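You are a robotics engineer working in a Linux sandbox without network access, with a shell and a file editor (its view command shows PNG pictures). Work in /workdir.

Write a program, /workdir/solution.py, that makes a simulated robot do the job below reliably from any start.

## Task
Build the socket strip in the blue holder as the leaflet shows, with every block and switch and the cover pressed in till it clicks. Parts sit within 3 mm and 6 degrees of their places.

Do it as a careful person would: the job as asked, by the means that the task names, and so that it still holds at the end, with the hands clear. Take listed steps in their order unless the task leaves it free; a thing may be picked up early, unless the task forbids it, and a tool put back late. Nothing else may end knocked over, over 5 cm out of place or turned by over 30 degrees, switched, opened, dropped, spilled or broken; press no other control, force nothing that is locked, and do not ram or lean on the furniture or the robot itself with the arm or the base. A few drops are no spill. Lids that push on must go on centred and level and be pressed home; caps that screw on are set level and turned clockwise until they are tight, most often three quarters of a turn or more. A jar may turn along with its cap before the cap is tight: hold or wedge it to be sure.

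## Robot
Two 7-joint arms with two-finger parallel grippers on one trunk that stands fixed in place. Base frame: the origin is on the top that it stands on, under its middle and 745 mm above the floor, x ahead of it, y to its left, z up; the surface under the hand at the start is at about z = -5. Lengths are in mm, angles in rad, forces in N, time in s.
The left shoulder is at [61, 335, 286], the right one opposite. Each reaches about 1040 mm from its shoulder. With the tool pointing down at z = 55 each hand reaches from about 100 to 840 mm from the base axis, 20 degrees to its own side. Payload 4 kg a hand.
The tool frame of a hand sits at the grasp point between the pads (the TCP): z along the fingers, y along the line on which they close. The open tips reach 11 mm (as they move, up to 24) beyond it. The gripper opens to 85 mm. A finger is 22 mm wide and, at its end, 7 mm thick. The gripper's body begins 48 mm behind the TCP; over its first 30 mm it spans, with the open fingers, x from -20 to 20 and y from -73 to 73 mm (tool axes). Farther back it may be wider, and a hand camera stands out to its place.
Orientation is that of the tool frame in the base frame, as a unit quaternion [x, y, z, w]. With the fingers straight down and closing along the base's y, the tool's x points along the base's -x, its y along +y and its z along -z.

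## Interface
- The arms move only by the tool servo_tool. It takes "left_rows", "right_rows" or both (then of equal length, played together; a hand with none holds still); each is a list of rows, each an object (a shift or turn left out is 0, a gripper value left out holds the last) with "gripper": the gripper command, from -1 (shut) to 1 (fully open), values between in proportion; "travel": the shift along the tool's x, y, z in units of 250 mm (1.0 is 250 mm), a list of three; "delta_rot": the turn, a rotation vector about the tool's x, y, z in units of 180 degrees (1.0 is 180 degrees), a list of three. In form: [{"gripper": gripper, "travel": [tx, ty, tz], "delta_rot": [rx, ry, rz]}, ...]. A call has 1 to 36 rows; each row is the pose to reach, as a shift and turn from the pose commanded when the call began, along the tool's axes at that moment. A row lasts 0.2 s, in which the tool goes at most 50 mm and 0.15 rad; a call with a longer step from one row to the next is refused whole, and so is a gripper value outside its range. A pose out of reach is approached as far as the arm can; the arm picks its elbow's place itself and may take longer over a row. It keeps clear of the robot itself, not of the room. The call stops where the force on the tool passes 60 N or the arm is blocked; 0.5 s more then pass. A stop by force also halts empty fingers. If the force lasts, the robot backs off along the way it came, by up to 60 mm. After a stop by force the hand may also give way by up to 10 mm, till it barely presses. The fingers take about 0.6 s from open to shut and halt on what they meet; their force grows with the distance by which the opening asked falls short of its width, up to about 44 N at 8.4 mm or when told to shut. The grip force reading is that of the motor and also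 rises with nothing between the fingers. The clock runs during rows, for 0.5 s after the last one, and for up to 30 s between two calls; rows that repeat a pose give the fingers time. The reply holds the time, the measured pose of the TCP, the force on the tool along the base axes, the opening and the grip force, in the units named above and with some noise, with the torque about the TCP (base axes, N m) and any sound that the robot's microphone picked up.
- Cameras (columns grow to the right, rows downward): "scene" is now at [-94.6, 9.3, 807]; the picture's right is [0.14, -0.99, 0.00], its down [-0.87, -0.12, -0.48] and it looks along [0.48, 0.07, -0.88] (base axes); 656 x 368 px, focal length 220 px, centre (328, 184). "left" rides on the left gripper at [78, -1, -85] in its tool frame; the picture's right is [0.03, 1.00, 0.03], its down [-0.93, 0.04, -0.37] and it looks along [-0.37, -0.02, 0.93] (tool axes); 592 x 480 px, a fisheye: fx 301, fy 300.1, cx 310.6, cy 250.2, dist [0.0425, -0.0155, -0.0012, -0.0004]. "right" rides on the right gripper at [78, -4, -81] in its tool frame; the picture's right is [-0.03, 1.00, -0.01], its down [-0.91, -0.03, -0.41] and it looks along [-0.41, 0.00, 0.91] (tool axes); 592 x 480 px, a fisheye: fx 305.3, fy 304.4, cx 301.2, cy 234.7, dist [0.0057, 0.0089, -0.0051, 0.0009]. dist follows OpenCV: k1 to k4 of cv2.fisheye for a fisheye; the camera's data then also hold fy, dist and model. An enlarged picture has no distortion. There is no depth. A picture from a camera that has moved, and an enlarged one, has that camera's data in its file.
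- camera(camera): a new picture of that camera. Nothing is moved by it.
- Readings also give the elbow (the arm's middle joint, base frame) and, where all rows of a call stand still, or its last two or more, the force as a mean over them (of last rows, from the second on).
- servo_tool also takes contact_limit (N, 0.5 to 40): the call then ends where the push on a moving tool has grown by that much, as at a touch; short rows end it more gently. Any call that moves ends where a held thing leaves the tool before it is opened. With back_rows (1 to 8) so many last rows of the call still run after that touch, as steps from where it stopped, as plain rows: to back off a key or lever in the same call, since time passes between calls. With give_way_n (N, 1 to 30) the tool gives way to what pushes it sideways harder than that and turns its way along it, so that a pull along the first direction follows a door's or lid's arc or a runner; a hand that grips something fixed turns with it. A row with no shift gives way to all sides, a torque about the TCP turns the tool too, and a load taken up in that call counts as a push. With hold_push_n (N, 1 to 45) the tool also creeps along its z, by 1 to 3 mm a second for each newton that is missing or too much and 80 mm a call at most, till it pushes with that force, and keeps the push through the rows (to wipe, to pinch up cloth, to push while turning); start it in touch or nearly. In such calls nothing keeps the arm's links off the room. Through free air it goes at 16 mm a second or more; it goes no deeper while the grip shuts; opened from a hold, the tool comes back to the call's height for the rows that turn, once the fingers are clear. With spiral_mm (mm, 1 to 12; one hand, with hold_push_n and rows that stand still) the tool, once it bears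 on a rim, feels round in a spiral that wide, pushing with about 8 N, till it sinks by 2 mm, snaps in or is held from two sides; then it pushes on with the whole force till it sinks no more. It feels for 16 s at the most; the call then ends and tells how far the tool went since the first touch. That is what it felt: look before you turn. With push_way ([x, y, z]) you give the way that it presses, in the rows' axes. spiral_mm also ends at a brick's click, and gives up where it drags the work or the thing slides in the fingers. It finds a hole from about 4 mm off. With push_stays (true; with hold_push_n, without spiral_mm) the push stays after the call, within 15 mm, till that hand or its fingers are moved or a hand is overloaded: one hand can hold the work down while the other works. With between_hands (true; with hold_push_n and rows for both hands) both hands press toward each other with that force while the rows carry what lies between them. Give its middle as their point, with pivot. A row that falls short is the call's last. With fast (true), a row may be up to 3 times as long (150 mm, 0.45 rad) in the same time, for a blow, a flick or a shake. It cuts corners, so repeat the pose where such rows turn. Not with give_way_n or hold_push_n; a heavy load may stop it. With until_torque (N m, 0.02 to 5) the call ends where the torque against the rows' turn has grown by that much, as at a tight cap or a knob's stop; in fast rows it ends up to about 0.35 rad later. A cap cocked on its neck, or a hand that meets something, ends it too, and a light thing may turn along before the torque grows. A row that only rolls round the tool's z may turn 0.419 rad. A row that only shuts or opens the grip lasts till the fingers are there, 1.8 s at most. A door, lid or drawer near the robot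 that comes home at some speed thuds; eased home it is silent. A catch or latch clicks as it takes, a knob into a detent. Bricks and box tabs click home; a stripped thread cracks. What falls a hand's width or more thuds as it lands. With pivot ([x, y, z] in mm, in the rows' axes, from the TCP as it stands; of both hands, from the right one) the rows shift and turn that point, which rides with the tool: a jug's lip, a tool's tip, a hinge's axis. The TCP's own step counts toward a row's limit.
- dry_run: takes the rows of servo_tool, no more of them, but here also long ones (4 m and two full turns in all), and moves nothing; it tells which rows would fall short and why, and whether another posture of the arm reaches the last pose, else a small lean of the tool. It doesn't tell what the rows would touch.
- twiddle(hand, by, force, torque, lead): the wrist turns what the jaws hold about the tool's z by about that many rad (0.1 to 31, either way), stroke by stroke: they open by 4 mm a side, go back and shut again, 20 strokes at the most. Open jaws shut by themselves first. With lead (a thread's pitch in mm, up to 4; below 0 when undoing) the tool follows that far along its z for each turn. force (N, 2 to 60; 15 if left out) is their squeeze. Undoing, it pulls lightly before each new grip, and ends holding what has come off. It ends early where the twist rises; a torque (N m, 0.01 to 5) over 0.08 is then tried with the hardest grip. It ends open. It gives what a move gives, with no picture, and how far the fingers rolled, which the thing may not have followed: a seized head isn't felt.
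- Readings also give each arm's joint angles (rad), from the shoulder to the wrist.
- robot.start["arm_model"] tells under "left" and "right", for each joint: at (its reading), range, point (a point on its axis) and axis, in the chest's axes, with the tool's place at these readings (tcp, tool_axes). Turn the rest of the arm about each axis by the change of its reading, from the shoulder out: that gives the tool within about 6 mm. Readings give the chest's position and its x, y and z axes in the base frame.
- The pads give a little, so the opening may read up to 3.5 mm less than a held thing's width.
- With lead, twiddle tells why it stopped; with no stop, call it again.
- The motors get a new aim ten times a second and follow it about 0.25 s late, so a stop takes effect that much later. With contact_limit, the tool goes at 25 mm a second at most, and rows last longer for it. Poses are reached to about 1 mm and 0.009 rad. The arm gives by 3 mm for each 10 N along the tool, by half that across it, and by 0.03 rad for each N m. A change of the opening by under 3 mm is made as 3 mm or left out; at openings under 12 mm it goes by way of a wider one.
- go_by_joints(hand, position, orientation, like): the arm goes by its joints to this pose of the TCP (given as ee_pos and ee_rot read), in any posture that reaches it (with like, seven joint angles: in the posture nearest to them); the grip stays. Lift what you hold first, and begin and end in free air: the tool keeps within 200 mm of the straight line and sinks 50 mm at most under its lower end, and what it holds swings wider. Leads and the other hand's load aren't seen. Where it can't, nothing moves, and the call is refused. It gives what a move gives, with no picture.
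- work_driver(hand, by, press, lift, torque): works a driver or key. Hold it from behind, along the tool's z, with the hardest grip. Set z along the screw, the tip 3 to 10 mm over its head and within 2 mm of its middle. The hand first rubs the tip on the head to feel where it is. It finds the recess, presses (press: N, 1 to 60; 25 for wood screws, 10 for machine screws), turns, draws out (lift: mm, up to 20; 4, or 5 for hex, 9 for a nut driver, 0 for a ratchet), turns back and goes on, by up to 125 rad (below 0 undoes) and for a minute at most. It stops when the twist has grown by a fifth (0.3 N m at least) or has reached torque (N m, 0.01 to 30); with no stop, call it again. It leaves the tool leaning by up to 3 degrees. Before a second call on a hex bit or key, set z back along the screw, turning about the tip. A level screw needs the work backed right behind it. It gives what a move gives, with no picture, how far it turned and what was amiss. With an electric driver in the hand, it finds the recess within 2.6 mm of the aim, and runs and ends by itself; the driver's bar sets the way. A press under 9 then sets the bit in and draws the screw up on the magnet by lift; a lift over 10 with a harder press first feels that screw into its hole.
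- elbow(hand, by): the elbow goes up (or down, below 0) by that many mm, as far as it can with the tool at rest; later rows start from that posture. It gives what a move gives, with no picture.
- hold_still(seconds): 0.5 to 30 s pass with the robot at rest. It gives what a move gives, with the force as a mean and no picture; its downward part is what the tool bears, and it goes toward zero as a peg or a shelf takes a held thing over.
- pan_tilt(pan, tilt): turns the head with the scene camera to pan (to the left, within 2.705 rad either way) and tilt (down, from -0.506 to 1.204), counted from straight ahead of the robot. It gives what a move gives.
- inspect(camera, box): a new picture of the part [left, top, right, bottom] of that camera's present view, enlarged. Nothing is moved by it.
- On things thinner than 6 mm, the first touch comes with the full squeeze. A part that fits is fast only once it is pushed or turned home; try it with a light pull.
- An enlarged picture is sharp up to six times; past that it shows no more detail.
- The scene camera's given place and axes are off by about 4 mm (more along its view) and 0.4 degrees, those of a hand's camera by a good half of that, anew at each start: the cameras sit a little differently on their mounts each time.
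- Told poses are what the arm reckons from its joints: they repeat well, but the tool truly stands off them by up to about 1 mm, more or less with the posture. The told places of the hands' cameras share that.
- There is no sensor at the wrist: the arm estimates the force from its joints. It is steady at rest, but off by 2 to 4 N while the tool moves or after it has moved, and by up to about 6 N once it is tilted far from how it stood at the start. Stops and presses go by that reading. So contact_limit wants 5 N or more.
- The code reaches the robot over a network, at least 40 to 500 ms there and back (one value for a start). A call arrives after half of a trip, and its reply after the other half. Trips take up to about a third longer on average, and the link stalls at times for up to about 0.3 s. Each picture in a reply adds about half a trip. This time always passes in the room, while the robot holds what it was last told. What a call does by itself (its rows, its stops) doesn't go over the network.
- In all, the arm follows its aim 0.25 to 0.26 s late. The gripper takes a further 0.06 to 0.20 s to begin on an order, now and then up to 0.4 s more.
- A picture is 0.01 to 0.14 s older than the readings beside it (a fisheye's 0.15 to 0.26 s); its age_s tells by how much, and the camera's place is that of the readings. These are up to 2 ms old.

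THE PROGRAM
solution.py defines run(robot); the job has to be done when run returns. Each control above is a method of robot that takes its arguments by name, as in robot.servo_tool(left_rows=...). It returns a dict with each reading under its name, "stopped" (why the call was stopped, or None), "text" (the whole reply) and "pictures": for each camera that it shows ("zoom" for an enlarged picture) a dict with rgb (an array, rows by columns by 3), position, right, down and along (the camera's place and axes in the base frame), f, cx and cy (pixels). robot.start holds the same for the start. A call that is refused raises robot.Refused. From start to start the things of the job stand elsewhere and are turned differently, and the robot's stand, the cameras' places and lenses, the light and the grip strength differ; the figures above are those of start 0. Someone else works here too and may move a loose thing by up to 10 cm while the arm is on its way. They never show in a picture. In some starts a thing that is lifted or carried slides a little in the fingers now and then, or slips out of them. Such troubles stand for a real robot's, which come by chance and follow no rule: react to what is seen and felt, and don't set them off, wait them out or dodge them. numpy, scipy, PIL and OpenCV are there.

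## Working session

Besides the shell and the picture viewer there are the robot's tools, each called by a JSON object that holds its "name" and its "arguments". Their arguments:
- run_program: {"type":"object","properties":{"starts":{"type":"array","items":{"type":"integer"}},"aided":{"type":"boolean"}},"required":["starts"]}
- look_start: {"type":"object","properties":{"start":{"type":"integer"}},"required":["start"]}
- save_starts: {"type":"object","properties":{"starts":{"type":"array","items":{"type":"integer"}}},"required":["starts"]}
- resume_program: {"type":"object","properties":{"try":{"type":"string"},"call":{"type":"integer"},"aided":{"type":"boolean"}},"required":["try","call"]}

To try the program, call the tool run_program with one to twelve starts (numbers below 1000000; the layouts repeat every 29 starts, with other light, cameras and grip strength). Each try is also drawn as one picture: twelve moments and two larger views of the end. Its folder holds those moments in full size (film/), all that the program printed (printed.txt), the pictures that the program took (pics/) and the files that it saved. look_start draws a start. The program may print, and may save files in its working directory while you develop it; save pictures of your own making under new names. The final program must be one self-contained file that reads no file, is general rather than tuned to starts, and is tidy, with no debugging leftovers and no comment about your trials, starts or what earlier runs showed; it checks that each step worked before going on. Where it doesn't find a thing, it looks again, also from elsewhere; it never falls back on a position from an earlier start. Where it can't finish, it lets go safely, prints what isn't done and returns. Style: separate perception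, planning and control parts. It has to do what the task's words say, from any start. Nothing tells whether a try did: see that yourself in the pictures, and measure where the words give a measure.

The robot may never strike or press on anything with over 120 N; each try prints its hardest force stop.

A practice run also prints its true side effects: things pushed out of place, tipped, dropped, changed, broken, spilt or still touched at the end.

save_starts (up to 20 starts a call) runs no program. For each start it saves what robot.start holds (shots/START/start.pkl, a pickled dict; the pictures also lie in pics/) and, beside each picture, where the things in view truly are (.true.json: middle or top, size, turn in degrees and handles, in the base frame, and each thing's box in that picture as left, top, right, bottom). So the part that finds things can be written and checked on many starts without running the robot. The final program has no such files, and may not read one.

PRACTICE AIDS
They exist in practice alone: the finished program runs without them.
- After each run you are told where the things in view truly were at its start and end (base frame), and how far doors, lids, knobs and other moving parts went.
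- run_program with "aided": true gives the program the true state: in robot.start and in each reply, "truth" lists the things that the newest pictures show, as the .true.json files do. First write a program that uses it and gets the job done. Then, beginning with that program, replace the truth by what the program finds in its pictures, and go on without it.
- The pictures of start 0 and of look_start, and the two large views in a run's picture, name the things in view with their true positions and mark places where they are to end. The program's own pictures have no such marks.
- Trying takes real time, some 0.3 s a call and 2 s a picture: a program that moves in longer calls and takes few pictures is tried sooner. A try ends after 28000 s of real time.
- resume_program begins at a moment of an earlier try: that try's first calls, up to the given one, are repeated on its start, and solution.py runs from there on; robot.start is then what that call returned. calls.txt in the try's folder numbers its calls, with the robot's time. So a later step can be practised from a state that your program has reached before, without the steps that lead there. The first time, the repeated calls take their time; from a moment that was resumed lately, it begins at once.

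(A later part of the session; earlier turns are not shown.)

{"name": "run_program", "arguments": {"starts": [0], "aided": true}}

```text
start 0: the program ran to its end; ended at 6 s after 8 calls; force stops 0; side effects: none; picture: runs/003_start0/film.png
truly, at the start (base frame, mm): brass contact rail middle [342.0, 380.0, 8.0], turned -92.0 degrees; brass contact rail middle [374.0, 379.0, 8.0], turned -92.0 degrees; mains connector middle [399.0, 567.0, 5.0], turned -165.0 degrees; fuse carrier middle [393.0, 150.0, 0.0], turned -99.0 degrees; overload breaker middle [470.0, 101.0, 3.0], turned -153.0 degrees; pilot lamp middle [485.0, -109.0, 0.0], turned -103.0 degrees; red rocker switch middle [334.0, 207.0, 2.0], turned -47.0 degrees; outlet block middle [68.0, 111.0, 11.0], turned -10.0 degrees; yellow rocker switch middle [379.0, -64.0, 2.0], turned -51.0 degrees; outlet block middle [148.0, -165.0, 11.0], turned -98.0 degrees; green rocker switch middle [400.0, -137.0, 2.0], turned 53.0 degrees; outlet block middle [133.0, 141.0, 11.0], turned -52.0 degrees; blue rocker switch middle [465.0, 8.0, 2.0], turned 140.0 degrees; outlet block middle [225.0, -19.0, 11.0], turned -11.0 degrees; charger block middle [222.0, 77.0, 4.0], turned 39.0 degrees; socket strip cover middle [460.0, 321.0, 10.0], turned -88.0 degrees
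truly, at the end (base frame, mm): brass contact rail middle [342.0, 380.0, 8.0], turned -92.0 degrees; brass contact rail middle [374.0, 379.0, 8.0], turned -92.0 degrees; mains connector middle [399.0, 567.0, 5.0], turned -165.0 degrees; fuse carrier middle [393.0, 150.0, 0.0], turned -99.0 degrees; overload breaker middle [470.0, 101.0, 3.0], turned -153.0 degrees; pilot lamp middle [485.0, -109.0, 0.0], turned -103.0 degrees; red rocker switch middle [334.0, 207.0, 2.0], turned -47.0 degrees; outlet block middle [68.0, 111.0, 11.0], turned -10.0 degrees; yellow rocker switch middle [379.0, -64.0, 2.0], turned -51.0 degrees; outlet block middle [148.0, -165.0, 11.0], turned -98.0 degrees; green rocker switch middle [400.0, -137.0, 2.0], turned 53.0 degrees; outlet block middle [133.0, 141.0, 11.0], turned -52.0 degrees; blue rocker switch middle [465.0, 8.0, 2.0], turned 140.0 degrees; outlet block middle [225.0, -19.0, 11.0], turned -11.0 degrees; charger block middle [222.0, 77.0, 4.0], turned 39.0 degrees; socket strip cover middle [460.0, 321.0, 10.0], turned -88.0 degrees
-0.2, 0.28, 0.06]
right_width: 85.2
right_gripper_force: 0.0
right_joint angles: [0.333, -0.026, 0.068, 1.747, 0.002, 1.421, 2.876]
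right_elbow: [51.9, -338.8, 706.0]
right joints allow a turn about the tool's z of: [5.934, -0.175]
chest position: [0.0, 0.1, 285.9]
chest axes: [[1.0, 0.0, 0.0], [0.0, 1.0, 0.0], [0.0, 0.0, 1.0]]
head pan, tilt: [0.141, 1.066] []
time: 3.8
left_ee_pos: [446.8, 498.0, 327.8]
left_ee_rot: [0.0, 1.0, 0.0, 0.0]
left_wrist_force: [-0.2, 0.1, 0.1]
left_wrist_torque: [-0.02, -0.04, 0.03]
left_width: 85.2
left_gripper_force: 0.1
left_joint angles: [0.232, 0.34, 0.916, 1.497, -0.271, 1.438, -2.449]
left_elbow: [203.0, 304.0, 681.0]
right_ee_pos: [349.8, -249.9, 349.9]
right_ee_rot: [0.0, 1.0, 0.0, 0.0]
right_wrist_force: [1.4, 1.9, 0.8]
right_wrist_torque: [-0.16, 0.29, 0.06]
right_width: 85.2
right_gripper_force: 0.0
right_joint angles: [0.335, -0.026, 0.068, 1.747, 0.002, 1.421, 2.875]
right_elbow: [51.9, -338.8, 706.0]
chest position: [0.0, 0.1, 285.9]
chest axes: [[1.0, 0.0, 0.0], [0.0, 1.0, 0.0], [0.0, 0.0, 1.0]]
head pan, tilt: [0.251, 0.75] dict_keys([])
taken
3.68 times; it has an f, cx and cy of its own {'position': array([-78.8,  20.8, 830.8]), 'right': array([ 0.2484, -0.9687,  0.    ]), 'down': array([-0.6609, -0.1695, -0.7311]), 'along': array([ 0.7082,  0.1816, -0.6822]), 'f': 808.2, 'cx': 328.0, 'cy': 184.0, 'age_s': 0.055, 'rgb': (368, 656, 3)}
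time: 5.7
left_ee_pos: [329.1, 379.2, 200.1]
left_ee_rot: [-0.001, 0.982, 0.0, -0.191]
left_wrist_force: [1.5, 1.6, 1.3]
left_wrist_torque: [-0.03, 0.23, 0.04]
left_width: 85.2
left_gripper_force: 0.0
left_joint angles: [0.497, 0.428, 0.86, 1.918, -0.19, 1.309, -2.684]
left_elbow: [220.8, 251.0, 667.0]
right_ee_pos: [349.8, -249.9, 349.9]
right_ee_rot: [0.0, 1.0, 0.0, 0.0]
right_wrist_force: [1.5, 2.0, 0.7]
right_wrist_torque: [-0.16, 0.29, 0.05]
right_width: 85.2
right_gripper_force: 0.0
right_joint angles: [0.335, -0.026, 0.068, 1.747, 0.002, 1.421, 2.875]
right_elbow: [51.9, -338.8, 706.0]
left joints allow a turn about the tool's z of: [6.283, -1.396]
chest position: [0.0, 0.1, 285.9]
chest axes: [[1.0, 0.0, 0.0], [0.0, 1.0, 0.0], [0.0, 0.0, 1.0]]
head pan, tilt: [0.251, 0.75] []
1.96 times; it has an f, cx and cy of its own {'position': array([287.8, 378.7, 308.4]), 'right': array([-0.0377,  0.9992, -0.0164]), 'down': array([ 0.9993,  0.0376, -0.0052]), 'along': array([-0.0046, -0.0166, -0.9999]), 'f': 591.0, 'cx': 555.2, 'cy': 296.4, 'age_s': 0.221, 'rgb': (592, 592, 3)}
```

```bash
cd /workdir; ls -R runs/003_start0; cat runs/003_start0/calls.txt; head -c 1500 runs/003_start0/printed.txt
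```

```text
runs/003_start0:
a0.pkl
a1.pkl
a2.pkl
a3.pkl
a4.pkl
calls.txt
film
film.png
pics
printed.txt
solution.py

runs/003_start0/film:
00_0s.png
01_0s.png
02_0s.png
03_4s.png
04_4s.png
05_4s.png
06_4s.png
07_4s.png
08_4s.png
09_6s.png
10_6s.png
11_6s.png

runs/003_start0/pics:
000_left.json
000_left.png
000_right.json
000_right.png
000_scene.json
000_scene.png
003_scene.json
003_scene.png
004_zoom.json
004_zoom.png
006_left.json
006_left.png
007_zoom.json
007_zoom.png
008_zoom.json
008_zoom.png
1 2.5 s servo_tool
2 3.8 s pan_tilt
3 3.8 s camera
4 3.9 s inspect
5 5.7 s servo_tool
6 5.7 s camera
7 5.8 s inspect
8 5.9 s inspect
[{'name': 'brass contact rail', 'centre': [342.0, 380.0, 8.0], 'size': [244.0, 2.0, 19.0], 'yaw': -92.0, 'tilt': 0, 'foot_top_z': [-2.0, 17.0]}, {'name': 'brass contact rail', 'centre': [374.0, 379.0, 8.0], 'size': [244.0, 2.0, 19.0], 'yaw': -92.0, 'tilt': 0, 'foot_top_z': [-2.0, 17.0]}, {'name': 'mains connector', 'centre': [399.0, 567.0, 5.0], 'size': [21.0, 28.0, 32.0], 'yaw': -165.0, 'tilt': 90, 'foot_top_z': [-5.0, 15.0]}, {'name': 'fuse carrier', 'centre': [393.0, 150.0, 0.0], 'size': [11.0, 26.0, 32.0], 'yaw': -99.0, 'tilt': 90, 'foot_top_z': [-5.0, 6.0]}, {'name': 'overload breaker', 'centre': [470.0, 101.0, 3.0], 'size': [17.0, 17.0, 35.0], 'yaw': -153.0, 'tilt': 90, 'foot_top_z': [-5.0, 12.0]}, {'name': 'pilot lamp', 'centre': [485.0, -109.0, 0.0], 'size': [11.0, 11.0, 32.0], 'yaw': -103.0, 'tilt': 90, 'foot_top_z': [-5.0, 6.0]}, {'name': 'red rocker switch', 'centre': [334.0, 207.0, 2.0], 'size': [14.0, 23.0, 35.0], 'yaw': -47.0, 'tilt': 90, 'foot_top_z': [-5.0, 9.0]}, {'name': 'outlet block', 'centre': [68.0, 111.0, 11.0], 'size': [36.0, 30.0, 32.0], 'yaw': -10.0, 'tilt': 0, 'foot_top_z': [-5.0, 27.0]}, {'name': 'yellow rocker switch',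 'centre': [379.0, -64.0, 2.0], 'size': [14.0, 23.0, 35.0], 'yaw': -51.0, 'tilt': 90, 'foot_top_z': [-5.0, 9.0]}, {'name': 'outlet block', 'centre': [148.0, -165.0, 11.0], 'size': [36.0, 30.0, 32.0], 'yaw': -98.0, 'tilt': 0, 'foot_top_z': [-5.0, 27.0]}, {'name': 'green rocker switch', 'centre': [400.0, -137.0, 2.0], 'size': [14.0, 23
```

View /workdir/runs/003_start0/pics/004_zoom.png

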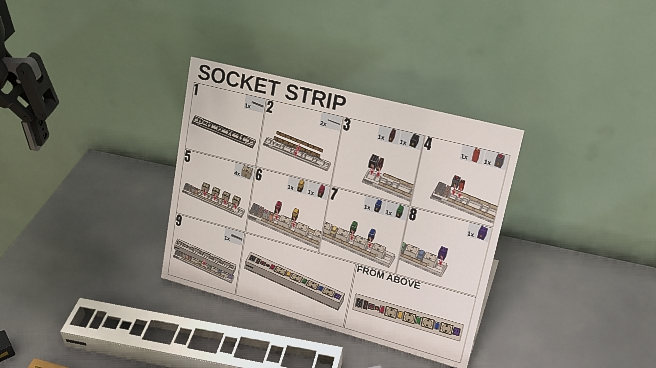

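View /workdir/runs/003_start0/pics/006_left.png

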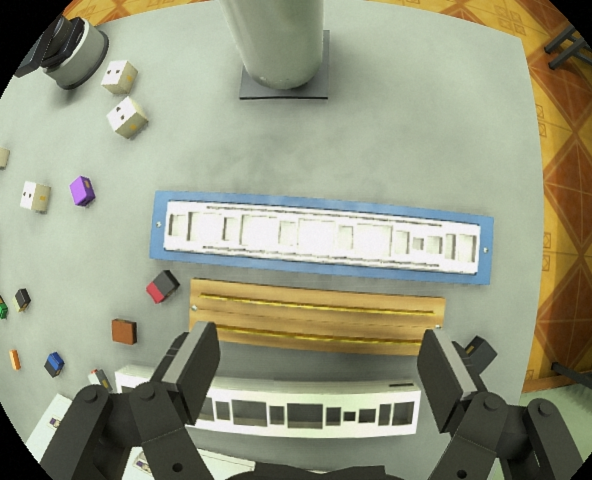

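View /workdir/runs/003_start0/pics/007_zoom.png

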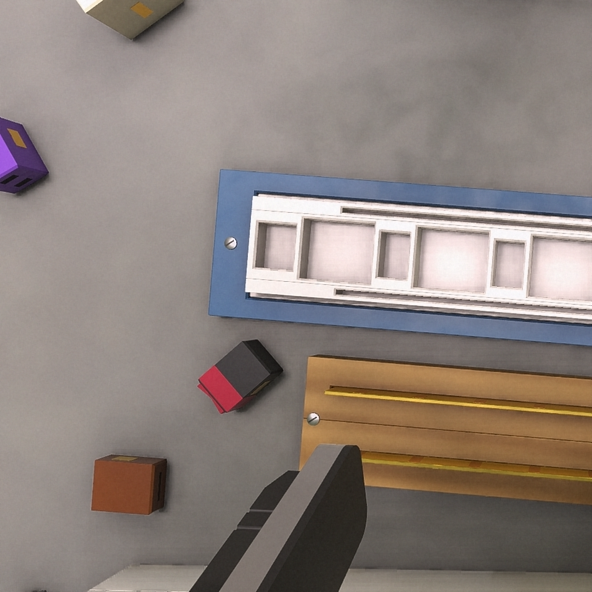

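View /workdir/runs/003_start0/film.png

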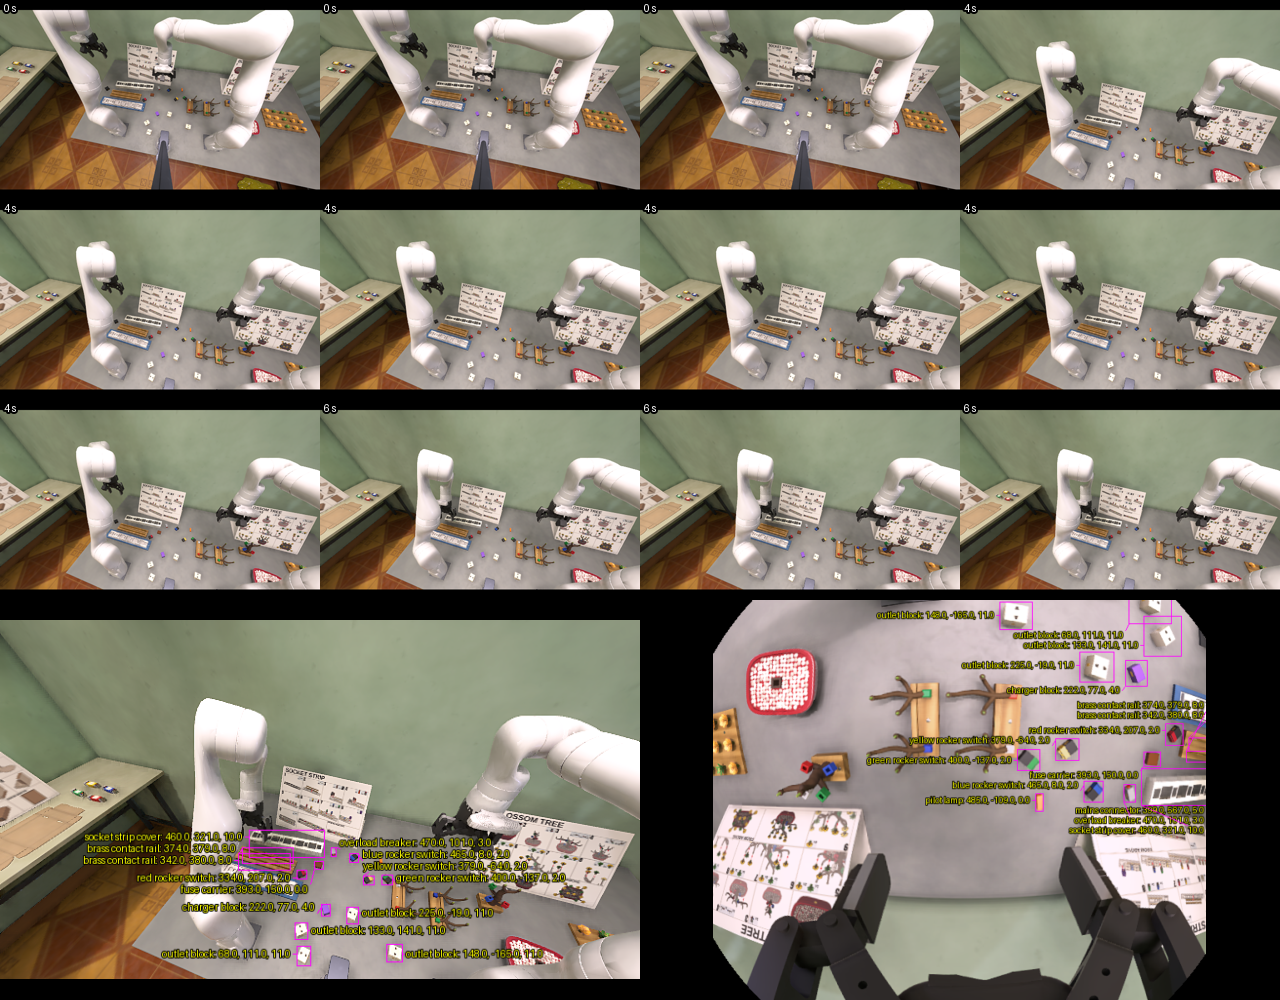

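```bash
cd /workdir; cat > dev/lib0.py <<'E'
import numpy as np, pickle, cv2
from scipy.spatial.transform import Rotation as Rot
DOWN=np.diag([-1.,1,-1])
def rot(ax,deg): return Rot.from_euler(ax,deg,degrees=True).as_matrix()
def project(c,P):
    d=np.asarray(P,float)-c['position']; x,y,z=d@c['right'],d@c['down'],d@c['along']
    if c.get('model')=='fisheye':
        r=np.hypot(x,y)+1e-12; t=np.arctan2(r,z); k=c['dist']; td=t*(1+k[0]*t**2+k[1]*t**4+k[2]*t**6+k[3]*t**8)
        return np.stack([c['f']*td*x/r+c['cx'],c['fy']*td*y/r+c['cy']],-1)
    return np.stack([c['f']*x/z+c['cx'],c['f']*y/z+c['cy']],-1)
class R:
    def __init__(s,robot):
        s.r=robot; s.last=robot.start; s.n=0; s.mount={}
        for h in('left','right'):
            c=robot.start['pictures'].get(h) or robot.camera(camera=h)['pictures'][h]; p,Rm=s.pose(h)
            s.mount[h]=dict(c,position=Rm.T@(c['position']-p),right=Rm.T@c['right'],down=Rm.T@c['down'],along=Rm.T@c['along'])
    def cam(s,h):
        p,Rm=s.pose(h); c=s.mount[h]
        return dict(c,position=p+Rm@c['position'],right=Rm@c['right'],down=Rm@c['down'],along=Rm@c['along'])
    def pose(s,h): return np.array(s.last[h+'_ee_pos']),Rot.from_quat(s.last[h+'_ee_rot']).as_matrix()
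    def move(s,h,p,Rm=DOWN,g=None,step=45,**kw):
        p0,R0=s.pose(h); d=R0.T@(np.array(p,float)-p0); rv=Rot.from_matrix(R0.T@Rm).as_rotvec()
        n=int(max(np.linalg.norm(d)/step,np.linalg.norm(rv)/0.14))+1
        rows=[dict(travel=list(d*(i+1)/n/250),delta_rot=list(rv*(i+1)/n/np.pi)) for i in range(n)]
        if g is not None: rows[0]['gripper']=g
        rows.append(rows[-1])
        s.last=s.r.servo_tool(**{h+'_rows':rows},**kw); print(h,s.last[h+'_ee_pos'],s.last['stopped'],s.last[h+'_wrist_force'],s.last[h+'_width'])
    def zoom(s,h,P,half,name):
        u,v=project(s.cam(h),P)
        try: rep=s.r.inspect(camera=h,box=[int(u-half),int(v-half),int(u+half),int(v+half)])
        except Exception as e: print(name,e); return
        s.save(name,rep); cv2.imwrite(name+'.png',rep['pictures']['zoom']['rgb'][...,::-1]); print(name,u,v,rep['text'])
        return rep
    def save(s,name,rep):
        pickle.dump(rep,open(name+'.pkl','wb'))
E
cat dev/lib0.py > solution.py; cat >> solution.py <<'E'
def run(robot):
    r=R(robot); T=robot.start['truth']
    r.move('right',[350,-250,350])
    r.move('left',[500,160,190],rot('y',-40)@DOWN)
    rep=robot.camera(camera='left'); r.save('a2',rep)
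    r.move('left',[440,160,290],rot('y',-25)@DOWN)
    rep=robot.camera(camera='left'); r.save('a3',rep)
    for i,u in enumerate((230,310,390)):
        for j,v in enumerate((200,290)):
            rep=robot.inspect(camera='left',box=[u-60,v-60,u+60,v+60]); r.save(f'l{i}{j}',rep)
E
python3 -c "
import pickle,numpy as np
c=pickle.load(open('runs/003_start0/a1.pkl','rb'))['pictures']['zoom']
for u,v in[(162,278),(458,366)]:
    d=c['along']+c['right']*(u-c['cx'])/c['f']+c['down']*(v-c['cy'])/c['f']; print(c['position']+d*(-5-c['position'][2])/d[2])
"
```

```text
[553.37440549 413.9008673   -5.        ]
[512.7145669   8.5748109  -5.       ]
```

{"name": "run_program", "arguments": {"starts": [0], "aided": true}}

```text
start 0: the program ran to its end; ended at 8 s after 11 calls; force stops 0; side effects: none; picture: runs/004_start0/film.png
truly, at the start (base frame, mm): brass contact rail middle [342.0, 380.0, 8.0], turned -92.0 degrees; brass contact rail middle [374.0, 379.0, 8.0], turned -92.0 degrees; mains connector middle [399.0, 567.0, 5.0], turned -165.0 degrees; fuse carrier middle [393.0, 150.0, 0.0], turned -99.0 degrees; overload breaker middle [470.0, 101.0, 3.0], turned -153.0 degrees; pilot lamp middle [485.0, -109.0, 0.0], turned -103.0 degrees; red rocker switch middle [334.0, 207.0, 2.0], turned -47.0 degrees; outlet block middle [68.0, 111.0, 11.0], turned -10.0 degrees; yellow rocker switch middle [379.0, -64.0, 2.0], turned -51.0 degrees; outlet block middle [148.0, -165.0, 11.0], turned -98.0 degrees; green rocker switch middle [400.0, -137.0, 2.0], turned 53.0 degrees; outlet block middle [133.0, 141.0, 11.0], turned -52.0 degrees; blue rocker switch middle [465.0, 8.0, 2.0], turned 140.0 degrees; outlet block middle [225.0, -19.0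, 11.0], turned -11.0 degrees; charger block middle [222.0, 77.0, 4.0], turned 39.0 degrees; socket strip cover middle [460.0, 321.0, 10.0], turned -88.0 degrees
truly, at the end (base frame, mm): brass contact rail middle [342.0, 380.0, 8.0], turned -92.0 degrees; brass contact rail middle [374.0, 379.0, 8.0], turned -92.0 degrees; mains connector middle [399.0, 567.0, 5.0], turned -165.0 degrees; fuse carrier middle [393.0, 150.0, 0.0], turned -99.0 degrees; overload breaker middle [470.0, 101.0, 3.0], turned -153.0 degrees; pilot lamp middle [485.0, -109.0, 0.0], turned -103.0 degrees; red rocker switch middle [334.0, 207.0, 2.0], turned -47.0 degrees; outlet block middle [68.0, 111.0, 11.0], turned -10.0 degrees; yellow rocker switch middle [379.0, -64.0, 2.0], turned -51.0 degrees; outlet block middle [148.0, -165.0, 11.0], turned -98.0 degrees; green rocker switch middle [400.0, -137.0, 2.0], turned 53.0 degrees; outlet block middle [133.0, 141.0, 11.0], turned -52.0 degrees; blue rocker switch middle [465.0, 8.0, 2.0], turned 140.0 degrees; outlet block middle [225.0, -19.0, 11.0], turned -11.0 degrees; charger block middle [222.0, 77.0, 4.0], turned 39.0 degrees; socket strip cover middle [460.0, 321.0, 10.0], turned -88.0 degrees
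right [349.6, -250.2, 350.0] None [1.5, 2.1, 0.7] 85.2
left [499.7, 160.0, 189.4] None [0.6, -0.7, 0.8] 85.2
left [439.6, 160.4, 290.3] None [0.3, -0.3, -0.8] 85.2
```

```bash
cd /workdir; cat > dev/mont.py <<'E'
import sys,cv2,numpy as np
out=sys.argv[1]; n=int(sys.argv[2]); sc=float(sys.argv[3]); fs=sys.argv[4:]
ims=[cv2.imread(f) for f in fs]
H=max(i.shape[0] for i in ims); W=max(i.shape[1] for i in ims)
t=[]
for f,i in zip(fs,ims):
    a=np.zeros((H,W,3),np.uint8); a[:i.shape[0],:i.shape[1]]=i
    a=cv2.resize(a,None,fx=sc,fy=sc,interpolation=cv2.INTER_AREA if sc<1 else cv2.INTER_CUBIC)
    cv2.putText(a,f.split('/')[-1][:-4],(3,14),0,0.5,(0,0,0),3);cv2.putText(a,f.split('/')[-1][:-4],(3,14),0,0.5,(0,255,255),1); t.append(a)
while len(t)%n: t.append(t[0]*0)
cv2.imwrite(out,np.vstack([np.hstack(t[i:i+n]) for i in range(0,len(t),n)]))
E
python3 dev/mont.py /tmp/m.png 3 1 runs/004_start0/pics/00[1-9]*.png runs/004_start0/pics/01*.png
```

```text
(no output)
```

View /tmp/m.png

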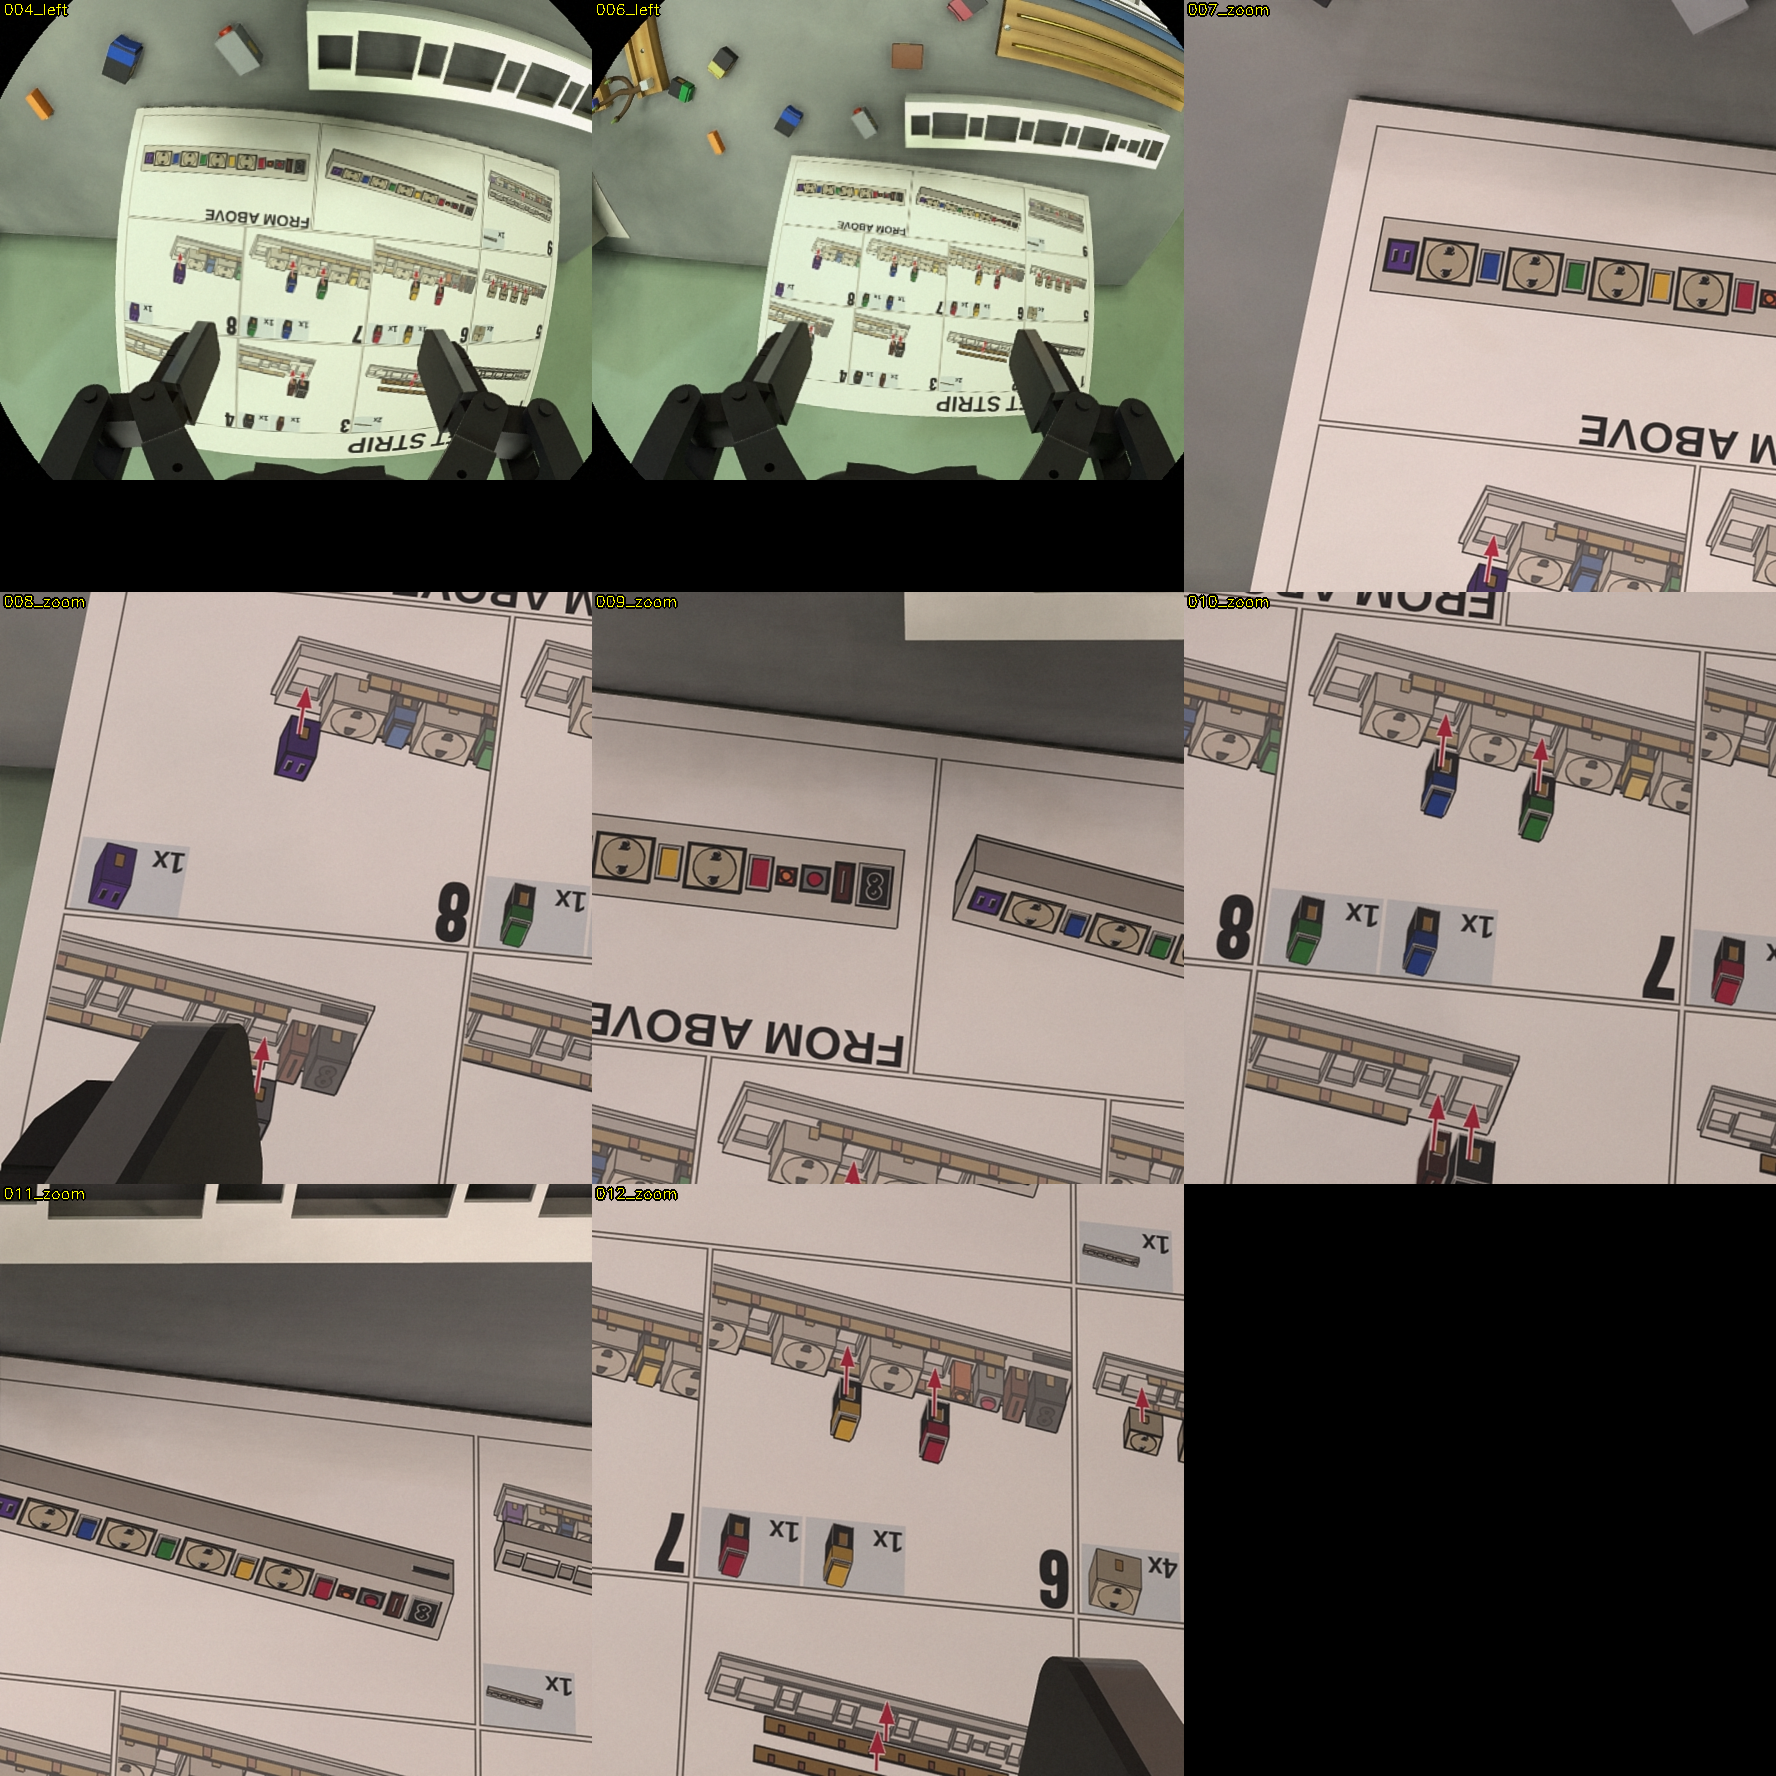

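```bash
cd /workdir; cat dev/lib0.py > solution.py; cat >> solution.py <<'E'
def look(r,h,P,dist,yaw,tilt):
    Rm=rot('z',yaw)@rot('y',tilt)@DOWN
    c=r.mount[h]
    d=rot('y',12)@c['along']
    p=np.array(P)-Rm@(c['position']+d*dist)
    r.move(h,p,Rm)
def run(robot):
    r=R(robot); T={t['name']:t for t in robot.start['truth']}
    r.move('right',[350,-350,350])
    for n in ['red rocker switch','fuse carrier','overload breaker','charger block','outlet block','pilot lamp','mains connector']:
        P=T[n]['centre']
        for k,(yaw,tilt) in enumerate([(0,10),(0,-30),(-90,-30),(-90,45)]):
            if n in('overload breaker','pilot lamp') and k>1: continue
            look(r,'left',P,200,yaw,tilt)
            r.zoom('left',P,50,n.split()[0]+str(k))
E
```

```text
(no output)
```

{"name": "run_program", "arguments": {"starts": [0], "aided": true}}

```text
start 0: the program ran to its end; ended at 58 s after 49 calls; force stops 0; side effects: none; picture: runs/005_start0/film.png
truly, at the start (base frame, mm): brass contact rail middle [342.0, 380.0, 8.0], turned -92.0 degrees; brass contact rail middle [374.0, 379.0, 8.0], turned -92.0 degrees; mains connector middle [399.0, 567.0, 5.0], turned -165.0 degrees; fuse carrier middle [393.0, 150.0, 0.0], turned -99.0 degrees; overload breaker middle [470.0, 101.0, 3.0], turned -153.0 degrees; pilot lamp middle [485.0, -109.0, 0.0], turned -103.0 degrees; red rocker switch middle [334.0, 207.0, 2.0], turned -47.0 degrees; outlet block middle [68.0, 111.0, 11.0], turned -10.0 degrees; yellow rocker switch middle [379.0, -64.0, 2.0], turned -51.0 degrees; outlet block middle [148.0, -165.0, 11.0], turned -98.0 degrees; green rocker switch middle [400.0, -137.0, 2.0], turned 53.0 degrees; outlet block middle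 [133.0, 141.0, 11.0], turned -52.0 degrees; blue rocker switch middle [465.0, 8.0, 2.0], turned 140.0 degrees; outlet block middle [225.0, -19.0, 11.0], turned -11.0 degrees; charger block middle [222.0, 77.0, 4.0], turned 39.0 degrees; socket strip cover middle [460.0, 321.0, 10.0], turned -88.0 degrees
truly, at the end (base frame, mm): brass contact rail middle [342.0, 380.0, 8.0], turned -92.0 degrees; brass contact rail middle [374.0, 379.0, 8.0], turned -92.0 degrees; mains connector middle [399.0, 567.0, 5.0], turned -165.0 degrees; fuse carrier middle [393.0, 150.0, 0.0], turned -99.0 degrees; overload breaker middle [470.0, 101.0, 3.0], turned -153.0 degrees; pilot lamp middle [485.0, -109.0, 0.0], turned -103.0 degrees; red rocker switch middle [334.0, 207.0, 2.0], turned -47.0 degrees; outlet block middle [68.0, 111.0, 11.0], turned -10.0 degrees; yellow rocker switch middle [379.0, -64.0, 2.0], turned -51.0 degrees; outlet block middle [148.0, -165.0, 11.0], turned -98.0 degrees; green rocker switch middle [400.0, -137.0, 2.0], turned 53.0 degrees; outlet block middle [133.0, 141.0, 11.0], turned -52.0 degrees; blue rocker switch middle [465.0, 8.0, 2.0], turned 140.0 degrees; outlet block middle [225.0, -19.0, 11.0], turned -11.0 degrees; charger block middle [222.0, 77.0, 4.0], turned 39.0 degrees; socket strip cover middle [460.0, 321.0, 10.0], turned -88.0 degrees
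times; it has an f, cx and cy of its own
left [375.7, 154.7, 119.6] None [-0.7, -0.6, -0.2] 85.2
fuse1 313.1959373162202 188.30591518301304 5.57 times; it has an f, cx and cy of its own
left [377.8, 155.3, 120.0] None [0.4, -0.4, -0.6] 85.2
fuse2 314.7757809532163 187.22142960627602 5.56 times; it has an f, cx and cy of its own
left [397.2, 38.8, 47.0] None [-0.6, -0.1, -0.5] 85.2
fuse3 312.35660649152925 187.98137165132368 5.57 times; it has an f, cx and cy of its own
left [533.8, 106.6, 106.0] None [0.3, 0.4, -0.2] 85.2
overload0 311.50159678462535 187.66058662259286 5.57 times; it has an f, cx and cy of its own
left [453.2, 104.8, 123.0] None [0.4, -0.8, 0.1] 85.2
overload1 314.60533487782243 186.78546853368067 5.56 times; it has an f, cx and cy of its own
left [285.7, 81.4, 107.1] None [-0.5, 0.2, 0.0] 85.2
charger0 313.48207410294964 187.60891750796048 5.56 times; it has an f, cx and cy of its own
left [206.1, 81.7, 123.1] None [0.3, -0.1, 0.3] 85.2
charger1 311.50014333818393 187.77093729481328 5.57 times; it has an f, cx and cy of its own
left [209.1, 82.5, 123.2] None [-0.2, -0.6, 0.0] 85.2
charger2 314.5783251600249 185.57838949983076 5.54 times; it has an f, cx and cy of its own
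left [226.0, -33.8, 52.3] None [0.5, -0.5, 0.6] 85.2
charger3 313.3754187711364 189.04875957747504 5.59 times; it has an f, cx and cy of its own
left [289.8, -14.6, 113.6] None [0.1, 1.1, 0.1] 85.2
outlet0 314.0306959327301 185.3278475253527 5.54 times; it has an f, cx and cy of its own
left [207.5, -14.3, 131.2] None [-0.6, -0.9, 0.3] 85.2
outlet1 312.5813228595544 187.92710134317576 5.57 times; it has an f, cx and cy of its own
left [229.5, -3.0, 131.1] None [-0.3, 0.3, -0.7] 85.2
outlet2 312.6179067733377 185.83604720623626 5.55 times; it has an f, cx and cy of its own
left [229.2, -130.3, 57.6] None [0.0, 0.0, -0.7] 85.2
outlet3 313.10654698943 187.24044412215585 5.56 times; it has an f, cx and cy of its own
left [275.1, -125.9, 63.7] None [0.1, -0.3, 0.6] 85.2
pilot0 622 is not a number from 0 to 592
left [274.8, -126.0, 63.7] None [0.0, -0.3, 0.5] 85.2
pilot1 621 is not a number from 0 to 592
left [274.8, -125.9, 63.6] None [0.0, -0.3, 0.5] 85.2
mains0 -71 is not a number from 0 to 480
left [274.8, -125.9, 63.6] None [0.0, -0.3, 0.6] 85.2
mains1 -71 is not a number from 0 to 480
left [274.7, -125.9, 63.6] None [0.1, -0.2, 0.5] 85.2
mains2 -71 is not a number from 0 to 480
left [274.8, -125.9, 63.6] None [0.0, -0.3, 0.5] 85.2
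mains3 -71 is not a number from 0 to 480
```

```bash
cd /workdir; d=runs/005_start0; python3 dev/mont.py /tmp/m.png 4 0.8 $d/red?.png $d/fuse?.png $d/charger?.png $d/outlet?.png $d/overload?.png; cat $d/calls.txt | tail -12
```

```text
32 45.9 s servo_tool
33 46.0 s inspect
34 49.4 s servo_tool
35 49.5 s inspect
36 52.6 s servo_tool
37 52.7 s inspect
38 53.7 s servo_tool
39 54.5 s servo_tool
40 55.4 s servo_tool
41 56.1 s servo_tool
42 57.0 s servo_tool
43 57.8 s servo_tool
```

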